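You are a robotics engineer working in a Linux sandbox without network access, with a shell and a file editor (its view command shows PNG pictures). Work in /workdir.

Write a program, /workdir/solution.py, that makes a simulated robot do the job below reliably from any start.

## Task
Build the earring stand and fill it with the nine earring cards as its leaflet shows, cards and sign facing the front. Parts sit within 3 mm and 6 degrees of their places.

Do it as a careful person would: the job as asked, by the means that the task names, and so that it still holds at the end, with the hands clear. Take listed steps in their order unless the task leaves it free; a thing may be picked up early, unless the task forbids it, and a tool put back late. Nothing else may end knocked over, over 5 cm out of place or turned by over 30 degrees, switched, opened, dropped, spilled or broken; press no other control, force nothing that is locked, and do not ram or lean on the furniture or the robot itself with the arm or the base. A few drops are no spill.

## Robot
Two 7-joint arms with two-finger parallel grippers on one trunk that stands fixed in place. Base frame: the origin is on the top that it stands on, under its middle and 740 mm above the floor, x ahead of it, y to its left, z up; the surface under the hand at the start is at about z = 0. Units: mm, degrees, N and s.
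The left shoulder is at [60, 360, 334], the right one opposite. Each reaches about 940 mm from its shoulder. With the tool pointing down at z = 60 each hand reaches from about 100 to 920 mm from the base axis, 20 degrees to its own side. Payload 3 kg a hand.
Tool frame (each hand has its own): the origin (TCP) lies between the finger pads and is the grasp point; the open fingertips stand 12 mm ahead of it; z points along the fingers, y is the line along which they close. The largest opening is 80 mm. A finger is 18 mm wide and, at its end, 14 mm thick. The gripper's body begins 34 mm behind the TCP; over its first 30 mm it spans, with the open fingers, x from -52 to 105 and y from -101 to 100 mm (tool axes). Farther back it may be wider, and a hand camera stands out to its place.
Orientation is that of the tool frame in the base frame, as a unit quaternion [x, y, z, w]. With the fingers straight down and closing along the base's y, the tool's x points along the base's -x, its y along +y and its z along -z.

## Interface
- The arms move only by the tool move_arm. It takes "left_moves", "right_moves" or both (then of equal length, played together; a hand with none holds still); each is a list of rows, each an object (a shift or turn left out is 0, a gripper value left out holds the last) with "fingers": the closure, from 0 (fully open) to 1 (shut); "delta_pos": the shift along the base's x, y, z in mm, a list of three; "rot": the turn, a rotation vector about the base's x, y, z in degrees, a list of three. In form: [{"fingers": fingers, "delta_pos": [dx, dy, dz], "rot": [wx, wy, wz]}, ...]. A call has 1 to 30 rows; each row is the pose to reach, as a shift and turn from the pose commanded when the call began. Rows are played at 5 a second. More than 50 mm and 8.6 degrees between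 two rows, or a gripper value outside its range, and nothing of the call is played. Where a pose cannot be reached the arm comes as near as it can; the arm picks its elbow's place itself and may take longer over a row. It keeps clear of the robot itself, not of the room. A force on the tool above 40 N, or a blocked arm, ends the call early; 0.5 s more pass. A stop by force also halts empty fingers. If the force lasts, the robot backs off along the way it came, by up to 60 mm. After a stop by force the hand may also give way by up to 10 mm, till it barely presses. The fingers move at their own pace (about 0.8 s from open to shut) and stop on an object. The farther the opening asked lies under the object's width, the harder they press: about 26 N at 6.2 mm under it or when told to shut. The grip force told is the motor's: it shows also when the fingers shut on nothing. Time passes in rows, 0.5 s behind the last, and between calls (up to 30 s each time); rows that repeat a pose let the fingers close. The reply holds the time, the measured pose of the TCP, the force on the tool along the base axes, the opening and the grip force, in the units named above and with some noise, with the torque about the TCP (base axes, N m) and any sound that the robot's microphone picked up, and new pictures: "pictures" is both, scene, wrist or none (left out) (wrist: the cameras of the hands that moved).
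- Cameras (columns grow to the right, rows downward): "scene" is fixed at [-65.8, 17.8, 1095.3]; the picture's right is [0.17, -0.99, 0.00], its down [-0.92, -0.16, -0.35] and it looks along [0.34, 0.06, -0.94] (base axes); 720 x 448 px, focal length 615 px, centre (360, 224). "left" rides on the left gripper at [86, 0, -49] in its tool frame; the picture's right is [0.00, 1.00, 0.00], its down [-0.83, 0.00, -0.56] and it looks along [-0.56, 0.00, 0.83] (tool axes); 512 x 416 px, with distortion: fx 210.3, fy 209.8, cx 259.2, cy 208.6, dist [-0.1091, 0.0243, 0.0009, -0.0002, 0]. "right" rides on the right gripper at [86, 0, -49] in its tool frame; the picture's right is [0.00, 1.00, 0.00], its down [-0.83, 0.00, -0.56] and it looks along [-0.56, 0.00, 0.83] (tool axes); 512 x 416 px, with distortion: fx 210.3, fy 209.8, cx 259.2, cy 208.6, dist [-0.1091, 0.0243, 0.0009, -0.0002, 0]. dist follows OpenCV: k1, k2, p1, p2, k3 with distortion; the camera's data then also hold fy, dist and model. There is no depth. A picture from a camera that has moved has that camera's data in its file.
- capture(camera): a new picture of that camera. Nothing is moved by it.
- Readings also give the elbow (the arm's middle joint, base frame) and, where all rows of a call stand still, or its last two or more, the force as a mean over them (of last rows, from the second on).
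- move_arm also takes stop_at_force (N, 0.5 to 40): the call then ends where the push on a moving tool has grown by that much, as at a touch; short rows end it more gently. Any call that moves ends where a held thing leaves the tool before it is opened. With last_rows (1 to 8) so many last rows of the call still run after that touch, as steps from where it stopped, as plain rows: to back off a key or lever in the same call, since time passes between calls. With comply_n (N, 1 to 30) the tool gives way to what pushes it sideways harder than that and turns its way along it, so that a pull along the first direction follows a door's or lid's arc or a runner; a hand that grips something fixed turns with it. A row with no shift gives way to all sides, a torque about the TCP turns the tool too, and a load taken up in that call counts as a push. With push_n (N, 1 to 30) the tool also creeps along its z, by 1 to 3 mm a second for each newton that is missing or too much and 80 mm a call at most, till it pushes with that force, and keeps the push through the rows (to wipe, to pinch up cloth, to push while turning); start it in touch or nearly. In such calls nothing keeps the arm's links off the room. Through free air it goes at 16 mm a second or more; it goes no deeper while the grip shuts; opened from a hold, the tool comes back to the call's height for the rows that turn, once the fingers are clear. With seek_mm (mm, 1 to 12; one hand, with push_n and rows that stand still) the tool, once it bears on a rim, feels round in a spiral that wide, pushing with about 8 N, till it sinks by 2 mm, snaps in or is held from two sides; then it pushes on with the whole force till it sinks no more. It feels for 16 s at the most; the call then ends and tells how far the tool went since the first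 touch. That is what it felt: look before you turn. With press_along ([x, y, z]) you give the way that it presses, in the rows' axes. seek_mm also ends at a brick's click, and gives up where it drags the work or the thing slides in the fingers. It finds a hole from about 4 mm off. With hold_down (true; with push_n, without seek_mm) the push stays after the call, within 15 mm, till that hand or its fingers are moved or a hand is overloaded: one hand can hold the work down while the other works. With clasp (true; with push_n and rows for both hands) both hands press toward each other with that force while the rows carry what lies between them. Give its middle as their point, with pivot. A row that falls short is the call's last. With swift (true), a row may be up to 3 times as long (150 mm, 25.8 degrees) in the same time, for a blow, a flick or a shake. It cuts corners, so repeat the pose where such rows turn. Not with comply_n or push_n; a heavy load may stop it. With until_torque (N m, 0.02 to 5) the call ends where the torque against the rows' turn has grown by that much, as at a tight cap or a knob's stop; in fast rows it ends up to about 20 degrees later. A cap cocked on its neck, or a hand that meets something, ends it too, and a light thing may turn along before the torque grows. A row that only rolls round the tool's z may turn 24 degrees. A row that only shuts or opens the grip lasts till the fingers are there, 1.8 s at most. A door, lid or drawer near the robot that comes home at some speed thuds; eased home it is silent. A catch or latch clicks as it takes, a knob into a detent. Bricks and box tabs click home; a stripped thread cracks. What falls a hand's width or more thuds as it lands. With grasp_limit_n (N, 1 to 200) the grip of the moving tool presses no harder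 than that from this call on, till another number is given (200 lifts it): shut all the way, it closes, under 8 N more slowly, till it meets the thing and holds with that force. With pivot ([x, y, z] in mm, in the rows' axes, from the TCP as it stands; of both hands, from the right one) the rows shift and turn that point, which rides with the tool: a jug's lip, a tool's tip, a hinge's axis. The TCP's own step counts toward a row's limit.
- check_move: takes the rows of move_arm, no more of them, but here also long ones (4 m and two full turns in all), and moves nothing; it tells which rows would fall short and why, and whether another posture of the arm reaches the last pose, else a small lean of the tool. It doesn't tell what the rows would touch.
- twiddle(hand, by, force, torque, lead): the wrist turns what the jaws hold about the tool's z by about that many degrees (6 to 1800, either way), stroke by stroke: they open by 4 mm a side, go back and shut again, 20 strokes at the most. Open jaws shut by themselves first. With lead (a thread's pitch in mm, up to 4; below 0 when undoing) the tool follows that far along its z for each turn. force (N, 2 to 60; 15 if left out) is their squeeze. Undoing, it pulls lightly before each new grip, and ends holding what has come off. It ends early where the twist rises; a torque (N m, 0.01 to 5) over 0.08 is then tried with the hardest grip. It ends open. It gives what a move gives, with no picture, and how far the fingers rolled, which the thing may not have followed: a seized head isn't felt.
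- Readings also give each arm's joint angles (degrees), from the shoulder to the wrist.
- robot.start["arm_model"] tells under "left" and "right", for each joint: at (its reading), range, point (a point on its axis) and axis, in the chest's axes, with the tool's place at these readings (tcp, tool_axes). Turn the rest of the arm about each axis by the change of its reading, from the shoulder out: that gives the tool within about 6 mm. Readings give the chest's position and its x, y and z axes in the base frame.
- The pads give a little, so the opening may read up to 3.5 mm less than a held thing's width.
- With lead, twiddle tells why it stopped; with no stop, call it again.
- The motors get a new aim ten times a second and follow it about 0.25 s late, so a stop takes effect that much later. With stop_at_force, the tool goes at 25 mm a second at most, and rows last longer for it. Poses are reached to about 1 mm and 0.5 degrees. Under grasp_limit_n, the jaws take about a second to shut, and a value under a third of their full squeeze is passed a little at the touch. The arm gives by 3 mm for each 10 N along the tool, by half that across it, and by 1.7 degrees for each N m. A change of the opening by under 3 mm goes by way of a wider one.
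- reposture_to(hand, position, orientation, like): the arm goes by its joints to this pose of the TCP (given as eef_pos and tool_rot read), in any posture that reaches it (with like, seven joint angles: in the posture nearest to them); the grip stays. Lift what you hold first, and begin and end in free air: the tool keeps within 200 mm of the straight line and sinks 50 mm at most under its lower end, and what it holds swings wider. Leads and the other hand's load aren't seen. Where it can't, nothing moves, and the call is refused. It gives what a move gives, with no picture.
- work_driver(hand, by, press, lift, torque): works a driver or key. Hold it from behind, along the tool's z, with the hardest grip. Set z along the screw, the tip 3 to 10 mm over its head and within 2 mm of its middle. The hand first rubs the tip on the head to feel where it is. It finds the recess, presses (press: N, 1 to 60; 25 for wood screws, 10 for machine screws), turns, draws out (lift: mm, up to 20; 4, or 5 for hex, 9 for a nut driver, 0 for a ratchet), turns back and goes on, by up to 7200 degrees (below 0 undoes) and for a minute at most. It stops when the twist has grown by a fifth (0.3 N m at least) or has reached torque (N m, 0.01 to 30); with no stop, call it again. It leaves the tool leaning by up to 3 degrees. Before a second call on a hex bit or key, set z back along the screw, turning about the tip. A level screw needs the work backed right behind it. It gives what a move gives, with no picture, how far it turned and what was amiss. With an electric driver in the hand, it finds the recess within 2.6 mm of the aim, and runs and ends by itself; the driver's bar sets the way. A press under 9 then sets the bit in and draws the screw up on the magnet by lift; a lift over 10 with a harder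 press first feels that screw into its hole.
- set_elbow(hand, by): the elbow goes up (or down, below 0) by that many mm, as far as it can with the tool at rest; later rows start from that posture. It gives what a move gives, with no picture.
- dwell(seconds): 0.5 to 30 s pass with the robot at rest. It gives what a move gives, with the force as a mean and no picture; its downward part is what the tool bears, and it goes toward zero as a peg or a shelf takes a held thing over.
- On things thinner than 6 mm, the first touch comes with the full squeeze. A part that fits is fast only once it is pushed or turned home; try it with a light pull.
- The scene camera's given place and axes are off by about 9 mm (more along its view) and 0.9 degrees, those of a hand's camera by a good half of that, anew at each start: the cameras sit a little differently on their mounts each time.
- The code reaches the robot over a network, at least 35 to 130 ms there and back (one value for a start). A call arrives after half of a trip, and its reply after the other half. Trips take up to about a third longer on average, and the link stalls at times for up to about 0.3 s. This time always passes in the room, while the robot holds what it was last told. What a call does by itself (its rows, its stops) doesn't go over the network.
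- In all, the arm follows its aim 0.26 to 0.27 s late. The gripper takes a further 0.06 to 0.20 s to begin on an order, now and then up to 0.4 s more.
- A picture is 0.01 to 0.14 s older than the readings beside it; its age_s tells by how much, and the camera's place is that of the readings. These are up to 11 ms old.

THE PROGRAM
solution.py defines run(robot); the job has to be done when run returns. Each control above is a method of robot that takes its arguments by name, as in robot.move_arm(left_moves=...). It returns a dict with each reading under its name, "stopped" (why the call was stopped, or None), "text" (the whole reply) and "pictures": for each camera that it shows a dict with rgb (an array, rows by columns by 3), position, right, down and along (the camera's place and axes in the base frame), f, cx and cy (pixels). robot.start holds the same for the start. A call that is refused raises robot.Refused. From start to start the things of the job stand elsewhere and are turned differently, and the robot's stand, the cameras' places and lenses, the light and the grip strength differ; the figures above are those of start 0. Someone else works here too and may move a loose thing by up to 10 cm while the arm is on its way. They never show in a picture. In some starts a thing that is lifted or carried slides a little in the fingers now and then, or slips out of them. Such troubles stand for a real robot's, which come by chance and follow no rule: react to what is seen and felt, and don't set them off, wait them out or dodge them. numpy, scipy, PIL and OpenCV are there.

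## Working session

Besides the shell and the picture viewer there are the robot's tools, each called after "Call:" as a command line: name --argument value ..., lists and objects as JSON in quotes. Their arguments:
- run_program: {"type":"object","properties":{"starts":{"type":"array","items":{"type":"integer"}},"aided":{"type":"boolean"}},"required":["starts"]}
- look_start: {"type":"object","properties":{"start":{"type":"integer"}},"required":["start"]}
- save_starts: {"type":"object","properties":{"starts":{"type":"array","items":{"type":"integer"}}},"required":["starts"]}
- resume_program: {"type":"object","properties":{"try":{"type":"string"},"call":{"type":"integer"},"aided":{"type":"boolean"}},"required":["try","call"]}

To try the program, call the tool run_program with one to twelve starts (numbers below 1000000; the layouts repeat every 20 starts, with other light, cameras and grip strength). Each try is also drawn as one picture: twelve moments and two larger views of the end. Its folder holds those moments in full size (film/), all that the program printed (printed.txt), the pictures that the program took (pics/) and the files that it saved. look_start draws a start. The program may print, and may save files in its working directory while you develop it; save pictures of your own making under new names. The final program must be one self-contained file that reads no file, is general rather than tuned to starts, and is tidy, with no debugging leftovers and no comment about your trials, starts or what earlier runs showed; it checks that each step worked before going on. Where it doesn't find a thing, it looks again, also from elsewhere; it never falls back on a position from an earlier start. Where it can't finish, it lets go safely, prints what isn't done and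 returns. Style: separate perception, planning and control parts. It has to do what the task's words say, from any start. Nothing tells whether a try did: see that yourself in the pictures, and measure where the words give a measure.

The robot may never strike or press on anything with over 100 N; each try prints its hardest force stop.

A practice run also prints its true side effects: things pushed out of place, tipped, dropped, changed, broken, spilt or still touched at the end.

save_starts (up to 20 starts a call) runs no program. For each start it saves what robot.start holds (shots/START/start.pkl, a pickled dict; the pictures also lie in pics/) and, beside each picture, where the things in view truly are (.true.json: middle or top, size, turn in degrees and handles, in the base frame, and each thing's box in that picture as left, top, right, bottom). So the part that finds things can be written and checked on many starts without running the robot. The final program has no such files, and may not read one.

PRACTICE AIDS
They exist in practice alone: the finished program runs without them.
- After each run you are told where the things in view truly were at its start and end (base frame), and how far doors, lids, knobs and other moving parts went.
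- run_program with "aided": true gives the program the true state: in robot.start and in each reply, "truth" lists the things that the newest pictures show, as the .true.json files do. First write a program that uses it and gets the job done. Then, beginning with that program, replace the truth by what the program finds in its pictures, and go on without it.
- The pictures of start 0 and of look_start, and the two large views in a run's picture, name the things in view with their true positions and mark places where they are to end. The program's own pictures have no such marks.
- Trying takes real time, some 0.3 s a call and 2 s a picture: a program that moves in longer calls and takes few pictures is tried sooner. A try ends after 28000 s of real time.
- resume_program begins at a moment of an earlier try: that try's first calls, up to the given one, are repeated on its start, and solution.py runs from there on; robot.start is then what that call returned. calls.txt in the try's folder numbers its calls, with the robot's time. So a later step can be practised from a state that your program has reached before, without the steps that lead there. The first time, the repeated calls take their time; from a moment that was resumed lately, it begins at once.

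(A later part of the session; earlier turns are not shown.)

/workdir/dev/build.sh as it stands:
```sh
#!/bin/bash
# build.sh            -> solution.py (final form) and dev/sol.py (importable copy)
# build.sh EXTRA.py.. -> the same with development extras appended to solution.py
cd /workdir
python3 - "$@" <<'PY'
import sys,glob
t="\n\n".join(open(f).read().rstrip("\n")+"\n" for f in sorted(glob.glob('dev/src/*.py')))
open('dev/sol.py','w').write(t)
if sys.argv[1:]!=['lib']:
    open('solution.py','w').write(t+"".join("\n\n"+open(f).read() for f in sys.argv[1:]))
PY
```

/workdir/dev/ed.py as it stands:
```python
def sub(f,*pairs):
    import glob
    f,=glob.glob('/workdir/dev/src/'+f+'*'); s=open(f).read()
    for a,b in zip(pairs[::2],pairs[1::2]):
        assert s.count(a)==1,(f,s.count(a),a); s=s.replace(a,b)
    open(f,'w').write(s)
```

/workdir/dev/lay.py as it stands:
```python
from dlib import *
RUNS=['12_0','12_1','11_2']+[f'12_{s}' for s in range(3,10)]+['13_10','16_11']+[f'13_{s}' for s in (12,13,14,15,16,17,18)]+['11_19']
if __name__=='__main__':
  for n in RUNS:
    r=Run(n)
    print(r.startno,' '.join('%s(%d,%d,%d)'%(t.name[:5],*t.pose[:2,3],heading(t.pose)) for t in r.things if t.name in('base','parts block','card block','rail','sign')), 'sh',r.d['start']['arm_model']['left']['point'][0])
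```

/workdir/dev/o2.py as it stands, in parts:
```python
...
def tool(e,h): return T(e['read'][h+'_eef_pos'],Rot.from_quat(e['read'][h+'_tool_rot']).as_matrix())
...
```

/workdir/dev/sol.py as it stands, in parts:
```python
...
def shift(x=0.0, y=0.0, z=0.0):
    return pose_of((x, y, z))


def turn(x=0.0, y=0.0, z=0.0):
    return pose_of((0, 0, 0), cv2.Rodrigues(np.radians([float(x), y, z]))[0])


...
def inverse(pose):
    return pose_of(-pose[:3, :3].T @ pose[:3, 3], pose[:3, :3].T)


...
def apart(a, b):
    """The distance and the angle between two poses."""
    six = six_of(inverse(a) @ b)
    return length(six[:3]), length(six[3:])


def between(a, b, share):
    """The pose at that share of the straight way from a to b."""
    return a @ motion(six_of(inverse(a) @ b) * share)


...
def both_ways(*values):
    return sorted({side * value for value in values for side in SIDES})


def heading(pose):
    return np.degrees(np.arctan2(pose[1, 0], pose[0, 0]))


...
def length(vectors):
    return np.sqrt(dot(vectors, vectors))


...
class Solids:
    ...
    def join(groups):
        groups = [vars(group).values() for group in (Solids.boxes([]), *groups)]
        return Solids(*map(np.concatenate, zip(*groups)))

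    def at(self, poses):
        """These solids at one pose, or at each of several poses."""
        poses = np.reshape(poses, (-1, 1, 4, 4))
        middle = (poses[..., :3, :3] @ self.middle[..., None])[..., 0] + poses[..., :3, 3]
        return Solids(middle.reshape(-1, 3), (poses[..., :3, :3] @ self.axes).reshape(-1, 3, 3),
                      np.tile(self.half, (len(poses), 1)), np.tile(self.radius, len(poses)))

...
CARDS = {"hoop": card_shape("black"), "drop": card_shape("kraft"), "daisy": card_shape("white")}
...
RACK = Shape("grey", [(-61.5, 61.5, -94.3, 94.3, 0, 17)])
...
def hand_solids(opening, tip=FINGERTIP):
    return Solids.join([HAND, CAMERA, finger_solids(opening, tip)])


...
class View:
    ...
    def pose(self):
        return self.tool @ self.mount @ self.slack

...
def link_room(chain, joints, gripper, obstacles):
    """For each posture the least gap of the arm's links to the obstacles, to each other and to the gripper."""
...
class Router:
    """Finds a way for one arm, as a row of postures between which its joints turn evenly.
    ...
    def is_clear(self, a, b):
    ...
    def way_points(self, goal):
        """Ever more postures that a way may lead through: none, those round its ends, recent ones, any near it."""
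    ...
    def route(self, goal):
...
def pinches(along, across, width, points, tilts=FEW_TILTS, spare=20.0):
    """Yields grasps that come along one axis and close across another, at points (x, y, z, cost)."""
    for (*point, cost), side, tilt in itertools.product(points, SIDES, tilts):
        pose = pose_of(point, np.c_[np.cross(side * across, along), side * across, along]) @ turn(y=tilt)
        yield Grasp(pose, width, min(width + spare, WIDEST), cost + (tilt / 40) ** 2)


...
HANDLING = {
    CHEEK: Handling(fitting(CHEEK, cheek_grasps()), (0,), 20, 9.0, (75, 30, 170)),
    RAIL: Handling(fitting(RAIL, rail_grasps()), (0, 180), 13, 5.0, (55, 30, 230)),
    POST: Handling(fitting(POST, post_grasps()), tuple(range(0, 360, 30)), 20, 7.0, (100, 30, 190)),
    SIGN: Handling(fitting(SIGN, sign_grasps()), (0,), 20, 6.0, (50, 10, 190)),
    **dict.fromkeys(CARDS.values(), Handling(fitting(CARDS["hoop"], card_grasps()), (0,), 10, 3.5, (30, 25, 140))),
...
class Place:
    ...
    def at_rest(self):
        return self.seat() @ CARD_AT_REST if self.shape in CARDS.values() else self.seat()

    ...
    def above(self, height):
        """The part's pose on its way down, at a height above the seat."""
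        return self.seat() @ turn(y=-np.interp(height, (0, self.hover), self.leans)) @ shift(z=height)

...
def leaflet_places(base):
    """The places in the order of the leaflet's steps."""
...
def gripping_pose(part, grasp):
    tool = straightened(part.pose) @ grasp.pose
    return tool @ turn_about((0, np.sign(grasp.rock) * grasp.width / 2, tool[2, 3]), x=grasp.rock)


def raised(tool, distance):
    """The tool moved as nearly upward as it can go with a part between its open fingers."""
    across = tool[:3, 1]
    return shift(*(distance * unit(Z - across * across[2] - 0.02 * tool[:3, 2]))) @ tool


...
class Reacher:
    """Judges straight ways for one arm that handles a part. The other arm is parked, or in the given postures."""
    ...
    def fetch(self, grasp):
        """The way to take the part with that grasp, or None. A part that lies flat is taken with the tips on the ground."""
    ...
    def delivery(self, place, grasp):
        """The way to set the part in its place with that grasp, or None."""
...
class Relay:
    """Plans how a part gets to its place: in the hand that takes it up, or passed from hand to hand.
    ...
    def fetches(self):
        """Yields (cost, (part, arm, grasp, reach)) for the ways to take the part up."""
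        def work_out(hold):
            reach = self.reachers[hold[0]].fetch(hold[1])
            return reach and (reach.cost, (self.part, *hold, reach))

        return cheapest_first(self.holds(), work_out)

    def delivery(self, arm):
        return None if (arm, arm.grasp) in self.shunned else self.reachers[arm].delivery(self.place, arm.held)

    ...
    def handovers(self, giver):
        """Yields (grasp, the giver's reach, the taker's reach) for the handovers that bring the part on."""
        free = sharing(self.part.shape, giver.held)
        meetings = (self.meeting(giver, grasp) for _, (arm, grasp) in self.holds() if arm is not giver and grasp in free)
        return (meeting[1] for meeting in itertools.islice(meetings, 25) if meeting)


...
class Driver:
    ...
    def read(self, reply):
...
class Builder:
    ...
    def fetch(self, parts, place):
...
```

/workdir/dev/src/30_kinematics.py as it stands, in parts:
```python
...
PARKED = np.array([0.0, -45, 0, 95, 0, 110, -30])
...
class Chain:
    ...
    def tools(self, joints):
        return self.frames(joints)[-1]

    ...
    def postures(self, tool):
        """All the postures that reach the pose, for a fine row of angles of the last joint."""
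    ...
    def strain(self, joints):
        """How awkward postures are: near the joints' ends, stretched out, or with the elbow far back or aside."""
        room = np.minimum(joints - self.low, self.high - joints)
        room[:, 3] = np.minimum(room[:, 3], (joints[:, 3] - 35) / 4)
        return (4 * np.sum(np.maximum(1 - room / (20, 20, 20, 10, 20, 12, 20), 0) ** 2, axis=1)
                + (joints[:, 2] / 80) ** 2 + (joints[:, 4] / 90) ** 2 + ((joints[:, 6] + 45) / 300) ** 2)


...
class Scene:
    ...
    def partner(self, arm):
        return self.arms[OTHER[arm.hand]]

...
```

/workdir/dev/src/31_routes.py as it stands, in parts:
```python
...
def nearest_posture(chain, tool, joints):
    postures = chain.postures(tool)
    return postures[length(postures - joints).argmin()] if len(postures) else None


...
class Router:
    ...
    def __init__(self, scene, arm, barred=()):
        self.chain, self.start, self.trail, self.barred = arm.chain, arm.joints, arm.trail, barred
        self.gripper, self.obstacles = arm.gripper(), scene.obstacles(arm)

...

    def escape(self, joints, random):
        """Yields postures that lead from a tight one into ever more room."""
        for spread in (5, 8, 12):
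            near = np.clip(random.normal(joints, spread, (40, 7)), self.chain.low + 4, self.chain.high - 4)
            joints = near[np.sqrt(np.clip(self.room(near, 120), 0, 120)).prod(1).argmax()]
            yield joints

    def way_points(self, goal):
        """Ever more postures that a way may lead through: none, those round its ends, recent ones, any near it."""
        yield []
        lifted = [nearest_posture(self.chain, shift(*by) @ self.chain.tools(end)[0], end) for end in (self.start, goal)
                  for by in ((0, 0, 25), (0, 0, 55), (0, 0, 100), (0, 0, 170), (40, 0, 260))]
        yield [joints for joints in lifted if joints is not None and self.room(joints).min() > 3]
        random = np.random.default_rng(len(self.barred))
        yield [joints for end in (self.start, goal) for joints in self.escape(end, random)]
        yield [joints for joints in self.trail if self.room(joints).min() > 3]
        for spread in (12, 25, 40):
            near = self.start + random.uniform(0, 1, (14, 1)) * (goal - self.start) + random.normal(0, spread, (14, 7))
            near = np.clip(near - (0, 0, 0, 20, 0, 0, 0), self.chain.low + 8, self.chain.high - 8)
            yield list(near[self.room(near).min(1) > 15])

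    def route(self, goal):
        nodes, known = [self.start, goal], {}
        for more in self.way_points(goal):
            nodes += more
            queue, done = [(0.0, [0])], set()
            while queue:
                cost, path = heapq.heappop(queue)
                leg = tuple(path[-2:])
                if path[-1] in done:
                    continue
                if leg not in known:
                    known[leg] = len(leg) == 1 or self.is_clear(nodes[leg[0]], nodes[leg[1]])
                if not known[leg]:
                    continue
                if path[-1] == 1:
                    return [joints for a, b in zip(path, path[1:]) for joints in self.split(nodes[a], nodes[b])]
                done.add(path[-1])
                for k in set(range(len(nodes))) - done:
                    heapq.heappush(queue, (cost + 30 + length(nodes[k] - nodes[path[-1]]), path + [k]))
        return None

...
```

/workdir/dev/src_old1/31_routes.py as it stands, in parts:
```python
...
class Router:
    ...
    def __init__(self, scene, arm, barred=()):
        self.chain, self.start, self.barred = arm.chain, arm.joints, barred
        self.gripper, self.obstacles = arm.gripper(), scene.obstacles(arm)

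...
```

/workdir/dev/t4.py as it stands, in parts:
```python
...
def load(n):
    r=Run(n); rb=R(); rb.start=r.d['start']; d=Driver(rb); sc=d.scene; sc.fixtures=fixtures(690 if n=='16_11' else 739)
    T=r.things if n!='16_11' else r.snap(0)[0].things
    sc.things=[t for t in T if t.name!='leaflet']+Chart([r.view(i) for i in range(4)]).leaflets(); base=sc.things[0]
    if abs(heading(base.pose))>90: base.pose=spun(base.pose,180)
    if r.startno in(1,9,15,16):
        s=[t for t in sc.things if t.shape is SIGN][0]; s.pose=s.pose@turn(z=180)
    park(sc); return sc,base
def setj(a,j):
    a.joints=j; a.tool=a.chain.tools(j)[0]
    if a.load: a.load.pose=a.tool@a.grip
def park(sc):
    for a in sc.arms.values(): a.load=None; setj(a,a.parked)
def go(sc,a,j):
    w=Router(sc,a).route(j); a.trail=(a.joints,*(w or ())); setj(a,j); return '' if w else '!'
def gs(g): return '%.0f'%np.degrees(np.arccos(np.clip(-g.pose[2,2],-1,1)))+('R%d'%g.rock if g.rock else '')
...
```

```bash
cd /workdir && dev/py - <<'E'
from ed import sub
sub('30','((70, 116), (175, 58), (220, 58), (270, 66))','((15, 105), (75, 96), (115, 92), (220, 58), (270, 66))')
E
dev/build.sh lib; cat > dev/t10.py <<'E'
from t4 import *
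for n in ([RUNS[int(k)] for k in sys.argv[1:]] or RUNS):
    sc,base=load(n); rack=[t for t in sc.things if t.shape is RACK][0]; out=[]
    cards=[t for t in sc.things if t.shape in CARDS.values()]; rest=[t for t in sc.things if t not in cards]
    for c in cards:
        if c.pose[0,3]>300 : continue
        sc.things=rest+[c]; best={}
        for a in sc.arms.values():
            r=Reacher(sc,a,c)
            for g in HANDLING[c.shape].grasps:
                k='edge' if g.width>10 else 'top' if abs(g.pose[1,3])<20 else 'side'
                f=r.fetch(g)
                if f and f.cost+g.cost<best.get(k,(99,))[0]: best[k]=(f.cost+g.cost,a.hand[0]+gs(g))
        if best.get('top',(99,))[0]>2.5: out.append('%s(%d,%d) '%(c.name[:2],c.pose[0,3]-60,abs(c.pose[1,3])-360)+' '.join('%s:%.0f%s'%(k,*v) for k,v in best.items()))
    print(n,'rack',rack.pose[:2,3].round(),round(heading(rack.pose)),' | '.join(out),flush=True)
E
(dev/py dev/t10.py 0 1 2 3 4 5 6 7 8 9 > /tmp/a.txt 2>&1 &  dev/py dev/t10.py 10 11 12 13 14 15 16 17 18 19 > /tmp/b.txt 2>&1; wait); cat /tmp/a.txt /tmp/b.txt
```

```text
12_0 rack [283. 311.] 3 dr(178,-51) top:3r35 edge:3r25 | da(175,6) edge:4r25
12_1 rack [269. 179.] -2 
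11_2 rack [227. 701.] 14 
12_3 rack [298. 327.] -11 ho(182,-82) top:3r25 edge:3r0 | dr(194,-24) top:8l60 edge:3r25 | da(205,33) top:4l60 edge:4l50 side:3l90
12_4 rack [226. 190.] -23 dr(124,-152) top:3r0 edge:3r0 | da(147,-97) edge:3r0
12_5 rack [241. 207.] 3 da(133,-96) top:3r25 edge:3r25
12_6 rack [347. 304.] 4 
12_7 rack [348. 318.] -14 
12_8 rack [324. 223.] 9 
12_9 rack [244. 199.] -7 da(146,-96) top:4r25 edge:3r0
13_10 rack [332. 252.] 15 
16_11 rack [295. 359.] -15 ho(176,-46) edge:3r25 | dr(191,10) top:4l60 edge:3r25 | da(206,67) top:3l45 edge:4l50 side:3l90
13_12 rack [255. 676.] 0 
13_13 rack [263. 180.] 20 
13_14 rack [278. 566.] 9 ho(183,140) top:3l45 edge:4l50
13_15 rack [276. 605.] 8 
13_16 rack [298. 317.] -9 dr(194,-36) edge:3r25 | da(203,22) top:4l60 edge:4l50 side:3l90
13_17 rack [282. 309.] -22 ho(158,-88) edge:3r0 side:6l90 | dr(181,-33) top:7l60 edge:3r25 | da(203,20) top:3l45 edge:3r25 side:3l90
13_18 rack [244. 258.] 15 da(125,-57) top:4r35 | da(168,-45) top:3r25 edge:3r25
11_19 rack [223. 186.] -31 dr(124,-151) edge:3r0 top:3r25 | da(154,-100) edge:3r0
```

```bash
cd /workdir && cat > dev/t11.py <<'E'
from t4 import *
def sim(sc,x,p):
    cost,(t,arm,g,f)=x; s='%s%.0f/%s'%(arm.hand[0],cost,gs(g)); arm.opening=g.opening; s+=go(sc,arm,f.postures[0])
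    arm.load,arm.grasp,arm.grip,arm.opening=t,g,inverse(g.pose),g.width; setj(arm,f.postures[0])
    for _ in range(5):
        rl=Relay(sc,t,p); d=rl.delivery(arm)
        if d and d.cost<9: break
        h=next(rl.handovers(arm),None)
        if not h:
            if not d: s+='>NOMEET'
            break
        g,give,take=h; o=sc.partner(arm); o.opening=g.opening; s+='>'+go(sc,arm,give.postures[1])+go(sc,o,take.postures[0])+gs(g)
        arm.load=None; setj(arm,give.postures[0]); o.load,o.grasp,o.grip,o.opening=t,g,inverse(g.pose),g.width; setj(o,take.postures[1]); s+=go(sc,arm,arm.parked); arm=o
    if d: s+=go(sc,arm,d.postures[0])
    park(sc); return s,t
def gs(g): return '%.0f'%np.degrees(np.arccos(np.clip(-g.pose[2,2],-1,1)))+('R%d'%g.rock if g.rock else '')+'e'*(g.width>40)
if __name__=='__main__':
  for n in ([RUNS[int(k)] for k in sys.argv[1:]] or RUNS):
    sc,base=load(n); out=[];t0=time.time(); P=leaflet_places(base)
    for step in (P[:2],P[2:5],P[5:8],P[8:11],P[11:14],P[14:16],P[16:]):
        while step:
            O=[]
            for p in step:
                for t in sc.things:
                    if t.shape is p.shape and t.carrier is not base:
                        x=next(Relay(sc,t,p).fetches(),None); r=min(length((t.pose[:3,3]-a.chain.shoulder)[:2]) for a in sc.arms.values())
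                        if x: O.append((x[0]-np.clip((235-r)/2.5,0,11)-max(235-r,0)/30,x,p))
            if O: _,x,p=min(O,key=cost_of); s,t=sim(sc,x,p)
            else: p=step[0]; s='NONE'; t=[t for t in sc.things if t.shape is p.shape and t.carrier is not base][0]
            out.append(p.name[0].upper()+s); t.pose=p.at_rest(); t.carrier=base; p.part=t; step.remove(p)
        out.append('|')
    print(n,' '.join(out),round(time.time()-t0),flush=True)
E
(dev/py dev/t11.py 0 2 3 4 5 9 19 > /tmp/a.txt 2>&1 &  dev/py dev/t11.py 11 12 13 14 15 16 17 18 > /tmp/b.txt 2>&1; wait); cat /tmp/a.txt /tmp/b.txt
```

```text
12_0 Rl3/8 Ll2/8 | Ml1/0 Tr1/0 BNONE | Lr1/0 Mr5/35 Rr1/0 | Lr7/25e Rr3/0 Mr4/0 | Lr2/0 Rr3/0 Mr3/0 | Ll1/0 Rr1/12 | Sl1/8 | 27
11_2 Rr11/8>!65 Lr23/8>90>90>8 | Tl2/16 BNONE MNONE | Ll2/0 Ml2/25 Rl3/25 | Ll4/25 Rl7/25e Ml10/16 | Ll5/45 Rl27/0>180>90>25 MNONE | Rl1/12 Ll1/12 | Sl1/0 | 40
12_3 Rl3/8 Lr1/8 | Ml1/0 Tl1/0 BNONE | Lr3/25 Mr1/0 Rr1/0 | Ll7/90 Rr3/8 Mr4/0 | Lr2/0 Mr3/8 Rr20/25e>180>0 | Ll1/0 Rr1/12 | Sl2/0R-7 | 32
12_4 Rr3/90e Ll2/8 | Mr2/16 Tl1/8 BNONE | Mr3/0 Rr2/16 Lr1/0 | Lr4/0e Rr3/0 Mr3/0 | Lr2/0 Mr3/0 Rr4/16 | Rr1/0 Ll1/12 | Sr1/0 | 29
12_5 Rr3/90e Ll2/8 | Tr1/0 BNONE MNONE | Mr1/0 Rr1/0 Lr1/0 | Lr3/0 Rr6/16 Mr3/0 | Lr2/0 Mr3/0 Rr4/16 | Rr1/0 Ll1/0 | Sr1/0 | 21
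12_9 Rr3/90e Ll2/8 | Mr1/16 Tl4/8 BNONE | Mr1/0 Lr1/0 Rr1/0 | Lr4/0e Rr3/0 Mr3/0 | Lr2/0 Mr3/0 Rr3/16 | Rr1/0 Ll1/0 | Sl2/16 | 30
11_19 Rr3/90e Ll2/0 | Tr6/25 BNONE MNONE | Mr4/25 Rr2/16 Lr1/0 | Lr3/0e Rr3/0 Mr3/0 | Lr2/0 Mr3/0 Rr3/16 | Rr1/0 Ll1/12 | Sr1/0 | 30
16_11 Rr5/80e Ll5/0 | Tr1/0 BNONE MNONE | Ml8/45 Lr1/0 Rr2/16 | Mr4/0e Lr7/16 Rl5/16 | Lr3/0 Rr4/0 Mr5/16 | Rl1/0 Lr1/0 | Sr5/0R14 | 38
13_12 Rr11/8>!65 Lr23/8>90>90>8 | Tl2/16 BNONE MNONE | Ll2/0 Ml2/25 Rl3/25 | Ll4/25 Ml10/16 Rl26/0>180>90>8 | Ll5/45 Rl27/0>180>90>16 MNONE | Rl1/12 Ll1/25 | Sl4/0R-7 | 46
13_13 Ll7/8 Rl9/8>!65 | Br1/8 Tl1/8 MNONE | Mr1/0 Lr1/0 Rl1/0 | Lr2/0 Rr3/0 Mr3/0 | Lr2/0 Mr2/0 Rr4/16 | Rl1/0 Ll1/0 | Sr2/0R7 | 23
13_14 Ll7/80e Rr3/0 | Mr1/0 Tr1/8 BNONE | Ll4/35 Ml3/0 Rl4/16 | Ll5/45 Rl7/25 Ml27/25>90>180>0 | Ll9/45 Ml13/90>0 Rl27/25>180>90>0 | Rr1/0 Ll1/0 | Sl1/0 | 44
13_15 Ll4/90e! Rr2/8 | Mr1/0 Tr1/0 BNONE | Ll3/25 Ml3/0 Rl4/25 | Ll5/45 Rl6/25 Ml27/35>90>90>0 | Ll9/45 Rl12/45 Ml13/90>0 | Rl1/0 Ll1/0 | Sl1/16 | 39
13_16 Rr3/90e Ll1/8 | Tr1/8 BNONE MNONE | Lr2/0 Rr1/0 Mr1/0 | Ll7/90 Mr3/0 Rr3/0 | Lr2/0 Mr3/0 Rr20/25e>180>0 | Lr1/0 Rl1/0 | Sl1/8 | 30
13_17 Rl3/8 Lr1/8 | Tl1/0 BNONE MNONE | Lr1/0 Mr1/0 Rr1/0 | Ll6/45 Rr2/0 MNONE | Lr2/0 Mr3/0 Rr20/25e>180>0 | Rl1/0 Lr1/0 | Sl2/0 | 33
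13_18 Ll4/8 Rl3/16 | Tr1/16 BNONE MNONE | Mr1/0 Lr1/0 Rr1/0 | Lr3/0 Rr7/16 Mr2/0 | Lr3/0 Rr3/0 Mr21/35>180>0 | Ll1/0 Rl1/0 | Sl1/8 | 26
```

```bash
cd /workdir && cat >> dev/src/34_transfers.py <<'E'


def fetches_for(scene, place, shunned=()):
    """Like Relay.fetches, for any spare part that suits the place. Parts that stand close to an arm's column
    count as cheaper, since they block their neighbours and can't be set in with just any grasp."""
    def fetches(part):
        distance = min(length((part.middle - arm.chain.shoulder)[:2]) for arm in scene.arms.values())
        bonus = np.interp(distance, (100, 208, 235), (16, 12, 0))
        return ((cost - bonus, fetch) for cost, fetch in Relay(scene, part, place, shunned).fetches())

    spare = [thing for thing in scene.things if thing.shape is place.shape and thing.carrier is not place.base]
    return heapq.merge(*map(fetches, spare), key=cost_of)


def easiest_order(scene, places):
    """The cost and the order in which the places are filled most easily, found by playing each order through."""
    orders = []
    for place in places:
        for cost, (part, *_) in itertools.islice(fetches_for(scene, place), 1):
            things = [replace(part, pose=place.at_rest(), carrier=place.base) if thing is part else thing
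                      for thing in scene.things]
            further, order = easiest_order(replace(scene, things=things), [other for other in places if other is not place])
            orders.append((cost + further, [place] + order))
    return min(orders, key=cost_of, default=(100 * len(places), places))
E
dev/build.sh lib; dev/py - <<'E'
s=open('/workdir/dev/t11.py').read(); i=s.index("        while step:")
s=s[:i]+'''        for p in easiest_order(sc,step)[1]:
            x=next(fetches_for(sc,p),None)
            if x: s,t=sim(sc,x,p)
            else: s='NONE'; t=[t for t in sc.things if t.shape is p.shape and t.carrier is not base][0]
            out.append(p.name[0].upper()+s); t.pose=p.at_rest(); t.carrier=base; p.part=t
        out.append('|')
    print(n,' '.join(out),round(time.time()-t0),flush=True)
'''
open('/workdir/dev/t11.py','w').write(s)
E
(timeout 560 dev/py dev/t11.py 2 3 0 11 13 > /tmp/a.txt 2>&1 &  timeout 560 dev/py dev/t11.py 12 14 15 17 18 > /tmp/b.txt 2>&1; wait); cat /tmp/a.txt /tmp/b.txt
```

```text
11_2 Lr8/8>!45 Rr-2/8>90 | Br4/8 Mr4/8 Tl2/16 | Ll2/0 Ml2/25 Rl3/25 | Ll4/25 Rl7/25e Ml10/16 | Ll5/45 Rl27/0>180>90>25 MNONE | Ll1/12 Rl1/12 | Sl1/0 | 77
12_3 Rl3/8 Lr1/8 | Bl1/8 Ml1/0 Tl1/0 | Lr-9/25 Mr1/0 Rr1/0 | Mr3/0 Ll-5/90 Rr3/8 | Rr3/0 Lr7/25e>180>0 Mr3/8 | Rr1/12 Ll1/0 | Sl2/0R-7 | 71
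12_0 Rl3/8 Ll2/8 | Bl-2/8 Mr1/0 Tl1/8 | Lr-10/0 Mr-8/35 Rr1/0 | Lr-6/25e Mr4/0 Rr-4/0 | Mr3/0 Rr-1/0 Lr2/0 | Rr1/12 Ll1/0 | Sl1/8 | 62
16_11 Rr5/80e Ll5/0 | Bl1/8 Mr1/0 Tr1/8 | Ml-4/45 Rr-4/0 Lr2/16 | Mr-9/0e Lr-2/16 Rl5/16 | Lr3/0 Mr5/16 Rr4/0 | Rl1/0 Lr1/0 | Sr5/0R14 | 84
13_13 Rr-5/90e Ll-11/8 | Br1/8 Ml1/8 Tr3/16 | Lr1/0 Mr1/0 Rl1/0 | Mr3/0 Rr-9/0 Lr-4/0 | Mr2/0 Rl3/16 Lr2/0 | Ll1/0 Rl1/0 | Sr2/0R7 | 52
13_12 Lr4/8>!45 Rr-2/8>90 | Br4/8 Ml4/25 Tl2/16 | Ll2/0 Ml2/25 Rl3/25 | Ll4/25 Ml10/16 Rl26/0>180>90>8 | Ll5/45 Rl27/0>180>90>16 MNONE | Rl1/12 Ll1/25 | Sl4/0R-7 | 83
13_14 Ll7/80e Rr3/0 | Br1/0 Mr1/8 Tr2/16 | Ll1/35 Ml3/0 Rl4/16 | Ml22/35>180>25e Ll5/45 Rl7/25 | Ml13/90>0 Ll9/45 Rl27/25>180>90>0 | Rr1/0 Ll1/0 | Sl1/0 | 100
13_15 Ll4/90e! Rr2/8 | Br1/0 Mr1/0 Tr1/8 | Ml3/0 Rl3/0 Ll3/25 | Ml21/35>180>25e Ll5/45 Rl6/25 | Ml13/90>0 Ll9/45 Rl12/45 | Ll1/0 Rl1/0 | Sl1/16 | 91
13_17 Rl3/8 Lr1/8 | Bl1/0 Mr1/16 Tr1/16 | Lr-4/0 Mr-3/0 Rr1/0 | Ll-6/45 Rr2/0 MNONE | Mr3/0 Rr3/0 Lr6/25e>180>0 | Lr1/0 Rl1/0 | Sl2/0 | 72
13_18 Rr3/90e Ll-5/8 | Br1/16 Mr2/16 Tr2/8 | Lr-1/0 Mr-12/0 Rr1/0 | Lr-7/0 Mr2/0 Rr-6/16 | Lr-9/0 Mr6/35>180>0 Rr3/0 | Ll1/0 Rl1/0 | Sl1/8 | 65
```

```bash
cd /workdir && cat > dev/t12.py <<'E'
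from t11 import *
for n in ('11_2','13_12'):
  sc,base=load(n); P=leaflet_places(base); print(base.pose[:3,3],heading(base.pose))
  for p in P[:11]:
    t=[t for t in sc.things if t.shape is p.shape and t.carrier is not base][0]; t.pose=p.at_rest(); t.carrier=base; p.part=t
  p=P[12]; t=[t for t in sc.things if t.shape is p.shape and t.carrier is not base][0]
  G=list(pinches(-Z,X,1.5,[(0,0,67,0),(0,-13,67,0),(0,13,67,0)],range(-24,25,4)))+list(pinches(-Z,Y,50,[(0,0,62,0)],range(-32,33,4),16))
  for a in sc.arms.values():
    r=Reacher(sc,a,t); rows=[]
    for g in G:
        way=[p.above(p.hover)@g.pose,p.above(0)@g.pose]; hand=hand_solids(g.width+12)
        gaps=hand.at(way).gaps(r.obstacles,15).reshape(2,-1).min(0); J=a.chain.postures(way[1])
        if len(J):
            room=link_room(a.chain,J,hand,r.obstacles); rows.append((min(gaps.min()-2,room.max()-4),a.hand,g.width,g.pose[:3,3],way[1][:3,2],way[1][:3,0].round(),gaps[:6].round(),room.max().round(),J[room.argmax()].round()))
    for x in sorted(rows,key=lambda x:-x[0])[:6]: print(*x[1:])
E
dev/py dev/t12.py
```

```text
[329.76 430.26  -0.  ] 0.02402726717359434
left 1.5 [ 0.  0. 67.] [ 0.12  0.21 -0.97] [-0.  1.  0.] [ 6.  4. 15. 15. 15. 15.] 10.0 [  37.   -8.  -24.  172.  123.  -20. -201.]
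left 1.5 [ 0.  0. 67.] [ 0.12  0.21 -0.97] [ 0. -1. -0.] [ 6.  4. 15. 15. 15. 15.] 10.0 [ 37.  -8. -24. 172. 123. -20. -21.]
left 1.5 [ 0.  0. 67.] [ 0.12  0.28 -0.95] [-0.  1.  0.] [ 5.  4. 15. 15. 15. 15.] 9.0 [  15.   -5.    4.  173.  121.  -20. -193.]
left 1.5 [ 0.  0. 67.] [ 0.12  0.28 -0.95] [ 0. -1. -0.] [ 5.  4. 15. 15. 15. 15.] 9.0 [ 15.  -5.   4. 173. 121. -20. -13.]
left 1.5 [  0. -13.  67.] [ 0.12  0.21 -0.97] [-0.  1.  0.] [ 6.  4. 15. 15. 15. 15.] 6.0 [  46.   -8.  -28.  172.  123.  -21. -197.]
left 1.5 [  0. -13.  67.] [ 0.12  0.21 -0.97] [ 0. -1. -0.] [ 6.  4. 15. 15. 15. 15.] 6.0 [ 46.  -8. -28. 172. 123. -21. -17.]
right 1.5 [ 0.  0. 67.] [ 0.12  0.21 -0.97] [-0.  1.  0.] [ 6.  4. 15. 15. 15. 15.] 7.0 [  46.   75.   59.   59.  -69.   62. -171.]
right 1.5 [ 0.  0. 67.] [ 0.12  0.21 -0.97] [ 0. -1. -0.] [ 6.  4. 15. 15. 15. 15.] 7.0 [ 46.  75.  59.  59. -69.  62.   9.]
right 1.5 [ 0.  0. 67.] [ 0.12  0.28 -0.95] [-0.  1.  0.] [ 5.  4. 15. 15. 15. 15.] 15.0 [  44.   73.   57.   64.  -69.   56. -169.]
right 1.5 [ 0.  0. 67.] [ 0.12  0.28 -0.95] [ 0. -1. -0.] [ 5.  4. 15. 15. 15. 15.] 15.0 [ 44.  73.  57.  64. -69.  56.  11.]
right 1.5 [  0. -13.  67.] [ 0.12  0.21 -0.97] [-0.  1.  0.] [ 6.  4. 15. 15. 15. 15.] 10.0 [  43.   73.   59.   65.  -69.   61. -169.]
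right 1.5 [  0. -13.  67.] [ 0.12  0.21 -0.97] [ 0. -1. -0.] [ 6.  4. 15. 15. 15. 15.] 10.0 [ 43.  73.  59.  65. -69.  61.  11.]
[330.21 430.54  -0.  ] 0.02437892709638484
left 1.5 [ 0.  0. 67.] [ 0.12  0.21 -0.97] [-0.  1.  0.] [ 6.  4. 15. 15. 15. 15.] 10.0 [  42.   -8.  -28.  172.  121.  -20. -199.]
left 1.5 [ 0.  0. 67.] [ 0.12  0.21 -0.97] [ 0. -1. -0.] [ 6.  4. 15. 15. 15. 15.] 10.0 [ 42.  -8. -28. 172. 121. -20. -19.]
left 1.5 [ 0.  0. 67.] [ 0.12  0.28 -0.95] [-0.  1.  0.] [ 5.  4. 15. 15. 15. 15.] 9.0 [  14.   -5.    5.  173.  121.  -20. -193.]
left 1.5 [ 0.  0. 67.] [ 0.12  0.28 -0.95] [ 0. -1. -0.] [ 5.  4. 15. 15. 15. 15.] 9.0 [ 14.  -5.   5. 173. 121. -20. -13.]
left 1.5 [  0. -13.  67.] [ 0.12  0.21 -0.97] [-0.  1.  0.] [ 6.  4. 15. 15. 15. 15.] 7.0 [  46.   -8.  -28.  172.  123.  -21. -197.]
left 1.5 [  0. -13.  67.] [ 0.12  0.21 -0.97] [ 0. -1. -0.] [ 6.  4. 15. 15. 15. 15.] 7.0 [ 46.  -8. -28. 172. 123. -21. -17.]
right 1.5 [ 0.  0. 67.] [ 0.12  0.21 -0.97] [-0.  1.  0.] [ 6.  4. 15. 15. 15. 15.] 7.0 [  46.   75.   60.   59.  -70.   63. -171.]
right 1.5 [ 0.  0. 67.] [ 0.12  0.21 -0.97] [ 0. -1. -0.] [ 6.  4. 15. 15. 15. 15.] 7.0 [ 46.  75.  60.  59. -70.  63.   9.]
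right 1.5 [ 0.  0. 67.] [ 0.12  0.28 -0.95] [-0.  1.  0.] [ 5.  4. 15. 15. 15. 15.] 16.0 [  44.   73.   57.   64.  -69.   56. -169.]
right 1.5 [ 0.  0. 67.] [ 0.12  0.28 -0.95] [ 0. -1. -0.] [ 5.  4. 15. 15. 15. 15.] 16.0 [ 44.  73.  57.  64. -69.  56.  11.]
right 1.5 [  0. -13.  67.] [ 0.12  0.21 -0.97] [-0.  1.  0.] [ 6.  4. 15. 15. 15. 15.] 11.0 [  43.   73.   60.   65.  -70.   61. -169.]
right 1.5 [  0. -13.  67.] [ 0.12  0.21 -0.97] [ 0. -1. -0.] [ 6.  4. 15. 15. 15. 15.] 11.0 [ 43.  73.  60.  65. -70.  61.  11.]
```

```bash
cd /workdir && cat > dev/t12.py <<'E'
from t11 import *
for n in ('11_2',):
  sc,base=load(n); P=leaflet_places(base); print(base.pose[:3,3],heading(base.pose))
  for p in P[:11]:
    t=[t for t in sc.things if t.shape is p.shape and t.carrier is not base][0]; t.pose=p.at_rest(); t.carrier=base; p.part=t
  p=P[12]; t=[t for t in sc.things if t.shape is p.shape and t.carrier is not base][0]
  a=sc.arms['right']; r=Reacher(sc,a,t)
  for g in pinches(-Z,X,1.5,[(0,0,67,0)],(16,-16,25,-25)):
        way=[p.above(p.hover)@g.pose,p.above(0)@g.pose]; hand=hand_solids(g.width+12)
        J=a.chain.postures(way[1])
        if len(J):
            print(way[1][:3,2],r.delivery(p,g) is not None,hand.at([*way,between(*way,.5)]).gaps(r.obstacles,15).reshape(3,-1).min(0).round())
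            print(np.c_[J,a.chain.strain(J),link_room(a.chain,J,hand,r.obstacles)][::3].round(1))
E
dev/py dev/t12.py
```

```text
[329.76 430.26  -0.  ] 0.02402726717359434
[ 0.12  0.28 -0.95] False [ 5.  4. 15. 15. 15. 15. 15. 15. 15. 15. 15. 15.]
[[  92.6   59.6  -25.6   67.4   27.    41.  -207.     3.9  -62.8]
 [  85.6   57.2  -14.6   68.2   13.7   39.  -201.     1.9  -55. ]
 [  78.6   56.2   -4.3   68.4    1.1   38.3 -195.     0.7  -39.3]
 [  71.6   56.3    6.    68.2  -11.4   38.8 -189.     0.4  -18.2]
 [  64.2   57.7   17.1   67.6  -24.6   40.5 -183.     0.5   -6.9]
 [  56.4   61.    30.    66.4  -39.4   44.1 -177.     0.7    1.7]
 [  47.5   68.    47.9   64.8  -59.    51.1 -171.     1.2   11.6]]
[ 0.11  0.42 -0.9 ] False [ 2.  0.  8. 15. 15. 15. 15. 15. 15. 15. 15. 15.]
[[  32.1   89.3   81.1   72.  -100.6   59.4 -163.     3.5   21.1]
 [  81.3   53.6   -7.4   77.3   11.7   23.8 -203.     2.3  -49.8]
 [  76.    53.3   -0.8   77.5    1.3   23.3 -197.     0.9  -32. ]
 [  70.8   53.5    5.7   77.4   -9.    23.6 -191.     0.3  -13.8]
 [  65.4   54.3   12.6   76.9  -19.6   24.6 -185.     0.3    5.1]
 [  59.6   55.9   20.3   76.1  -30.9   26.5 -179.     0.4   15.3]
 [  53.1   58.7   29.9   74.9  -43.7   29.9 -173.     0.6   26.1]
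 [  45.2   64.4   43.4   73.3  -60.1   36.1 -167.     0.9   24.9]]
[ 0.12  0.28 -0.95] False [ 5.  4. 15. 15. 15. 15. 15. 15. 15. 15. 15. 15.]
[[111.6  80.  -68.9  63.8  76.4  59.3 -41.    4.5 -70.7]
 [102.6  66.2 -43.8  65.7  48.4  47.  -35.    1.4 -72.9]
 [ 95.   60.8 -29.6  67.1  31.8  42.1 -29.    0.4 -66.3]
 [ 87.9  57.8 -18.1  68.   18.   39.5 -23.    0.2 -55. ]
 [ 81.   56.4  -7.7  68.4   5.2  38.4 -17.    0.1 -46.6]
 [ 73.9  56.1   2.5  68.4  -7.2  38.5 -11.    0.1 -24.3]
 [ 66.7  57.1  13.2  67.9 -20.1  39.8  -5.    0.2  -9.5]
 [ 59.1  59.6  25.4  66.9 -34.2  42.6   1.    0.4  -1.3]
 [ 50.6  64.9  41.   65.4 -51.5  48.1   7.    0.8   8.2]
 [-71.8 -73.1 122.6  64.5  63.7  53.2 -39.    8.  -71.9]]
[ 0.11  0.42 -0.9 ] False [ 2.  0.  8. 15. 15. 15. 15. 15. 15. 15. 15. 15.]
[[  32.1   89.3   81.1   72.  -100.6   59.4   17.     3.4   21.1]
 [ 104.9   63.8  -42.2   73.4   58.6   35.4  -45.     1.7  -76. ]
 [  97.1   58.5  -29.1   75.    42.7   29.6  -39.     0.4  -68.3]
 [  90.6   55.7  -19.7   76.1   30.1   26.4  -33.     0.2  -57.4]
 [  84.9   54.2  -12.    77.    18.8   24.5  -27.     0.1  -55. ]
 [  79.5   53.4   -5.2   77.4    8.2   23.5  -21.     0.   -43.9]
 [  74.3   53.3    1.3   77.5   -2.1   23.3  -15.     0.   -26. ]
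 [  69.    53.7    7.9   77.3  -12.5   23.8   -9.     0.    -7.5]
 [  63.5   54.7   15.    76.7  -23.3   25.1   -3.     0.1    8.5]
 [  57.6   56.6   23.3   75.7  -35.    27.5    3.     0.3   18.9]
 [  50.7   60.2   33.8   74.4  -48.6   31.5    9.     0.5   29.1]
 [  41.8   67.8   50.1   72.7  -67.6   39.6   15.     1.    22.9]]
```

```bash
cd /workdir && dev/py - <<'E'
from ed import sub
sub('31','np.argsort(cost)[:36:3]','np.argsort(cost)[::len(cost) // 24 + 1]')
sub('32','TILTS = both_ways(0, 8, 16, 25, 35, 45, 60)','TILTS = both_ways(0, 8, 16, 21, 27, 35, 45, 60)')
sub('30','''        """The grasp as the load now lies in it."""
        return replace(self.grasp, pose=inverse(self.grip))''','''        """The grasp as the load now lies in it."""
        slid = max(apart(self.grasp.pose, inverse(self.grip))) > 2.5
        return replace(self.grasp, pose=inverse(self.grip)) if slid else self.grasp''')
E
dev/build.sh lib; cat > dev/t12.py <<'E'
from t11 import *
import t11
def go(sc,a,j):
    R=Router(sc,a); w=R.route(j)
    if not w:
        print('NOROUTE',a.hand,a.joints.round(),j.round(),a.tool[:3,3].round(),a.chain.tools(j)[0][:3,3].round(),R.room(a.joints),R.room(j),[len(x) for x in R.way_points(j)], 'to park',bool(R.route(a.parked)),R.is_clear(a.parked,j))
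    a.trail=(a.joints,*(w or ())); setj(a,j); return '' if w else '!'
t11.go=go
for n in ('11_2','13_15','13_18'):
  sc,base=load(n); P=leaflet_places(base)
  print(sim(sc,next(fetches_for(sc,P[0])),P[0]))
E
dev/py dev/t12.py | cut -c1-300 | grep -v '^  '
```

```text
NOROUTE right [ 43.  26.  34. 120. -34.  41.  97.] [ 34. -15.   8. 151. -16.  17. -37.] [208. 204. 140.] [427. -29. 296.] [[30.   21.14]] [[ 30.   116.47]] [0, 8, 6, 4, 7, 4, 7] to park False True
('r8/8>!45', Thing(name='cheek', shape=<sol.Shape object at 0x7fddb96a2ad0>, pose=array([[  1.  ,  -0.  ,  -0.  , 321.42],
NOROUTE left [ 46.  38.  30. 118. -36. 123.  -1.] [ 37.  21. -11. 152. -63.  90.  -9.] [245.  82. 167.] [365. 426. 147.] [[ 9.4 28.5]] [[20.   30.82]] [0, 9, 6, 3, 6, 4, 6] to park True True
('l4/90e!', Thing(name='cheek', shape=<sol.Shape object at 0x7fddb96a2ad0>, pose=array([[  1.  ,  -0.  ,   0.  , 321.51],
NOROUTE left [ 56.  26.  21. 115. -26.  42.  97.] [ 51.  -3.  -4. 163. -23.  16.  69.] [ 222. -226.  140.] [307.  77. 120.] [[28.59 25.05]] [[20.   86.47]] [0, 8, 6, 4, 5, 3, 7] to park False True
('l-2/8!', Thing(name='cheek', shape=<sol.Shape object at 0x7fddb96a2ad0>, pose=array([[  1.  ,   0.  ,   0.  , 321.35],
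```

```bash
cd /workdir && cat > dev/t12.py <<'E'
from t11 import *
import t11
def go(sc,a,j):
    R=Router(sc,a); w=R.route(j)
    if not w:
        print('NOROUTE',a.hand,a.tool[:3,3].round(),a.tool[:3,2],a.tool[:3,0],[(t.name,t.pose[:3,3].round()) for t in sc.things if t.name in('post','cheek')])
        for x in list(R.way_points(j))[1][:5]:
            rm=R.room(np.linspace(a.joints,x,9)); print(' >',a.chain.tools(x)[0][:3,3].round(),x.round(),R.is_clear(a.joints,x),R.is_clear(x,j),R.is_clear(x,a.parked),rm[:,0].round(),rm[:,1].min().round())
    a.trail=(a.joints,*(w or ())); setj(a,j); return '' if w else '!'
t11.go=go
for n in ('11_2','13_15','13_18'):
  sc,base=load(n); P=leaflet_places(base)
  print(sim(sc,next(fetches_for(sc,P[0])),P[0])[0])
E
dev/py dev/t12.py | cut -c1-300
```

```text
NOROUTE right [208. 204. 140.] [ 0.14  0.01 -0.99] [-0.99 -0.07 -0.14] [('cheek', array([219., 249.,   6.])), ('cheek', array([222., 205.,  66.])), ('post', array([319., 256.,   6.])), ('post', array([322., 212.,   6.]))]
 > [208. 204. 165.] [ 41.  23.  37. 120. -32.  43.  95.] True False False [30. 30. 30. 30. 30. 30. 30. 30. 30.] 17.0
 > [208. 204. 195.] [ 42.  19.  36. 120. -26.  45.  91.] True False False [30. 30. 30. 29. 29. 29. 30. 30. 28.] 7.0
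 > [248. 204. 400.] [ 36.   6.  39. 104. -12.  70.  75.] False True True [30. 15.  2. -2. -2. 12. 30. 30. 30.] 11.0
 > [427. -29. 321.] [ 36. -18.   6. 150. -14.  22. -39.] False True True [30. -2. 15. 30. 30. 30. 30. 30. 30.] 21.0
 > [427. -29. 351.] [ 38. -21.   5. 148. -12.  27. -41.] False True True [30. -2. 16. 30. 30. 30. 30. 30. 30.] 21.0
r8/8>!45
NOROUTE left [245.  82. 167.] [0.21 0.98 0.  ] [ 0. -0.  1.] [('cheek', array([212., 136.,   6.])), ('cheek', array([203.,  92.,  66.])), ('post', array([310., 115.,   6.])), ('post', array([301.,  72.,   6.]))]
 > [245.  82. 192.] [ 46.  34.  30. 119. -35. 124.  -3.] True False False [9. 9. 9. 9. 9. 9. 9. 9. 9.] 26.0
 > [245.  82. 222.] [ 45.  30.  32. 120. -35. 127.  -5.] True False False [9. 9. 9. 9. 9. 9. 9. 9. 9.] 21.0
 > [245.  82. 267.] [ 44.  24.  34. 120. -35. 130.  -9.] False False False [ 9.  8.  8.  7.  7.  8. 17. 28. 30.] 13.0
 > [285.  82. 427.] [ 89.   7. -15. 116. -44. 137. -37.] False False True [ 9.  2. -2. -8. -6.  9. 30. 30. 30.] 9.0
 > [365. 426. 172.] [ 31.  15.  -4. 153. -64.  94. -11.] False True True [  9. -13. -15. -13.   2.  30.  30.  30.  30.] -37.0
l4/90e!
NOROUTE left [ 222. -226.  140.] [ 0.14  0.01 -0.99] [-0.99 -0.05 -0.14] [('cheek', array([ 234., -182.,    6.])), ('cheek', array([ 236., -226.,   66.])), ('post', array([ 334., -177.,    6.])), ('post', array([ 336., -221.,    6.]))]
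 > [ 222. -226.  165.] [ 56.  24.  21. 115. -24.  44.  95.] True False False [29. 30. 30. 30. 30. 30. 30. 30. 30.] 21.0
 > [ 222. -226.  195.] [ 56.  20.  21. 114. -21.  47.  93.] True False False [29. 30. 30. 30. 30. 30. 30. 27. 22.] 17.0
 > [ 262. -226.  400.] [ 52.  10.  23.  97. -12.  72.  81.] False False True [29. 19.  9.  4.  5. 10. 28. 30. 30.] 22.0
 > [307.  77. 145.] [ 50.  -8.  -2. 163. -18.  20.  65.] False True True [29.  3.  7. 26. 14. 30. 30. 30. 30.] 25.0
 > [307.  77. 175.] [ 53. -14.  -5. 163. -16.  27.  63.] False True True [29.  2. 13. 27. 13. 30. 30. 30. 30.] 25.0
l-2/8!
```

```bash
cd /workdir && dev/py - <<'E'
from ed import sub
s=open('/workdir/dev/src/31_routes.py').read()
a=s.index('    def escape('); b=s.index('    def route(')
sub('31',s[a:b],'''    def escape(self, joints, random):
        """Yields postures that lead step by step from a tight one into ever more room."""
        for step in (25, 35, 50, 70, 90):
            tool = self.chain.tools(joints)[0]
            tools = [shift(*random.normal(step * Z / 2, step)) @ tool @ turn(*random.normal(0, step / 12, 3)) for _ in range(14)]
            near = np.concatenate([self.chain.postures(other) for other in (tool, *tools)])
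            near = np.r_[[joints], near[np.abs(near - joints).max(1) < 10 + step / 4][::2]]
            room = np.sqrt(np.clip(self.room(near, 120), 0, 120)).prod(1)
            joints = next((other for other in near[np.argsort(-room)[:24:3]] if self.is_clear(joints, other)), joints)
            yield joints

    def way_points(self, goal):
        """Ever more postures that a way may lead through: none, those round its ends, recent ones, any near it."""
        yield []
        lifted = [nearest_posture(self.chain, shift(*by) @ self.chain.tools(end)[0], end) for end in (self.start, goal)
                  for by in ((0, 0, 25), (0, 0, 55), (0, 0, 100), (0, 0, 170), (40, 0, 260))]
        yield [joints for joints in lifted if joints is not None and self.room(joints).min() > 3]
        random = np.random.default_rng(len(self.barred))
        for spread in (12, 25, 40):
            yield [joints for end in (self.start, goal) for joints in self.escape(end, random)]
            near = self.start + random.uniform(0, 1, (10, 1)) * (goal - self.start) + random.normal(0, spread, (10, 7))
            near = np.r_[[PARKED], np.clip(near - (0, 0, 0, 20, 0, 0, 0), self.chain.low + 8, self.chain.high - 8)]
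            yield list(near[self.room(near).min(1) > 15])

''','self.chain, self.start, self.trail, self.barred = arm.chain, arm.joints, arm.trail, barred','self.chain, self.start, self.barred = arm.chain, arm.joints, barred','those round its ends, recent ones, any near it','those round its ends, any near it')
E
dev/build.sh lib; time dev/py dev/t12.py | cut -c1-200; cat dev/t8.py
```

```text
r8/8>45
l4/90e
l-2/8
from dlib import *
import re
for d in sorted(glob.glob('runs/%s_*'%sys.argv[1])):
    r=None
    for l in open(d+'/dbg.txt'):
        m=re.match(r' NOROUTE \[(.*?)\] (\[.*\]) snap (\d+)',l)
        if not m: continue
        r=r or Run(d[6:8]+'_'+d.split('start')[1]); sc,_,p=r.snap(int(m.group(3))); s=np.array(m.group(1).split(),float); g=np.array(eval(m.group(2)))
        a=min(sc.arms.values(),key=lambda a:np.abs(a.joints-s).max()); R=Router(sc,a); t=time.time(); w=R.route(g)
        print(r.startno,m.group(3),a.hand[0],a.load and a.load.name,s,g,R.room(a.joints)[0].round(),R.room(g)[0].round(),w and len(w),'%.1fs'%(time.time()-t))
real	0m14.671s
user	0m14.271s
sys	0m0.186s
```

```bash
cd /workdir && cat > dev/t12.py <<'E'
from t11 import *
for n in ('13_17',):
  sc,base=load(n); P=leaflet_places(base); print(base.pose[:3,3],[(t.name,t.pose[:2,3].round()) for t in sc.things if t.name in('post','parts block')])
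  for p in P[:8]:
    t=max([t for t in sc.things if t.shape is p.shape and t.carrier is not base],key=lambda t:t.pose[0,3]); t.pose=p.at_rest(); t.carrier=base; p.part=t
  t=min([t for t in sc.things if t.shape is CARDS['hoop'] and t.carrier is not base],key=lambda t:t.pose[0,3])
  G=list(pinches(-Z,X,1.5,[(0,-21,62,0),(0,-24,65,0)],range(-90,91,6)))
  for a in sc.arms.values():
    r=Reacher(sc,a,t); rows=[]
    for g in G:
        tool=gripping_pose(t,g); way=[raised(tool,36),tool]; hand=hand_solids(g.opening)
        gaps=hand.at(way).gaps(r.obstacles,15).reshape(2,-1).min(0); J=a.chain.postures(way[1])
        if len(J):
            room=link_room(a.chain,J,hand,r.obstacles); rows.append((min(gaps.min()-2,room.max()-4),a.hand,g.pose[:3,3],way[1][:3,2],way[1][:3,0].round(1),gaps[:6].round(),room.max().round(),J[room.argmax()].round(),bool(r.fetch(g))))
    for x in sorted(rows,key=lambda x:-x[0])[:7]: print(*x[1:])
E
dev/py dev/t12.py
```

```text
[329.96  30.05  -0.  ] [('parts block', array([ 376., -161.])), ('post', array([ 446., -124.])), ('post', array([ 454., -167.]))]
left [  0. -24.  65.] [ 0.34  0.85 -0.41] [0.2 0.4 0.9] [15. 11.  9. 15. 15. 15.] 8.0 [  7.  32.  55. 158. -58.  88.  13.] True
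left [  0. -21.  62.] [ 0.34  0.85 -0.41] [0.2 0.4 0.9] [15. 10.  6. 15. 15. 15.] 5.0 [ -1.  41.  60. 158. -63.  96.  17.] True
left [  0. -24.  65.] [ 0.33  0.8  -0.5 ] [0.2 0.5 0.9] [15. 15. 15. 15. 15. 15.] 5.0 [ 82.  12. -13. 165. -40.  61.  -5.] True
left [  0. -21.  62.] [ 0.33  0.8  -0.5 ] [0.2 0.5 0.9] [15. 15. 15. 15. 15. 15.] 3.0 [ 95.  13. -25. 165. -38.  58.  -7.] False
left [  0. -24.  65.] [ 0.3   0.75 -0.59] [0.2 0.5 0.8] [15. 15. 15. 15. 15. 15.] 2.0 [-31. -26. 111. 171. -11.  45. -29.] False
left [  0. -24.  65.] [ 0.3   0.75 -0.59] [-0.2 -0.5 -0.8] [15. 15. 15. 15.  7. 15.] 2.0 [ 107.    9.  -39.  168.  -38.   54. -189.] False
left [  0. -24.  65.] [ 0.36  0.88 -0.31] [0.1 0.3 1. ] [15.  5. -0. 15. 15. 15.] 9.0 [  1.  48.  58. 154. -63. 106.  21.] False
right [  0. -24.  65.] [ 0.22  0.54 -0.81] [0.3 0.7 0.6] [-0. -5. 11. 15. 15. 15.] 70.0 [  15.   60.   59.  118. -121.   37.  -93.] False
right [  0. -24.  65.] [ 0.22  0.54 -0.81] [-0.3 -0.7 -0.6] [-0. -5. 11. 15. 15. 15.] 70.0 [  29.   47.   44.  116. -118.   24.   97.] False
right [  0. -21.  62.] [ 0.22  0.54 -0.81] [0.3 0.7 0.6] [-2. -7.  9. 15. 15. 15.] 72.0 [  23.   52.   50.  116. -119.   29.  -87.] False
right [  0. -21.  62.] [ 0.22  0.54 -0.81] [-0.3 -0.7 -0.6] [-2. -7.  9. 15. 15. 15.] 72.0 [  12.   66.   63.  118. -123.   42.   83.] False
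right [  0. -24.  65.] [ 0.19  0.46 -0.87] [0.3 0.8 0.5] [-3. -8.  7. 15. 15. 15.] 73.0 [   7.   76.   71.  119. -118.   52. -109.] False
right [  0. -24.  65.] [ 0.19  0.46 -0.87] [-0.3 -0.8 -0.5] [-3. -8.  7. 15. 15. 15.] 73.0 [   7.   76.   71.  119. -118.   52.   71.] False
right [  0. -21.  62.] [ 0.19  0.46 -0.87] [0.3 0.8 0.5] [-4. -9.  4. 15. 15. 15.] 72.0 [  15.   62.   61.  116. -111.   39. -103.] False
```

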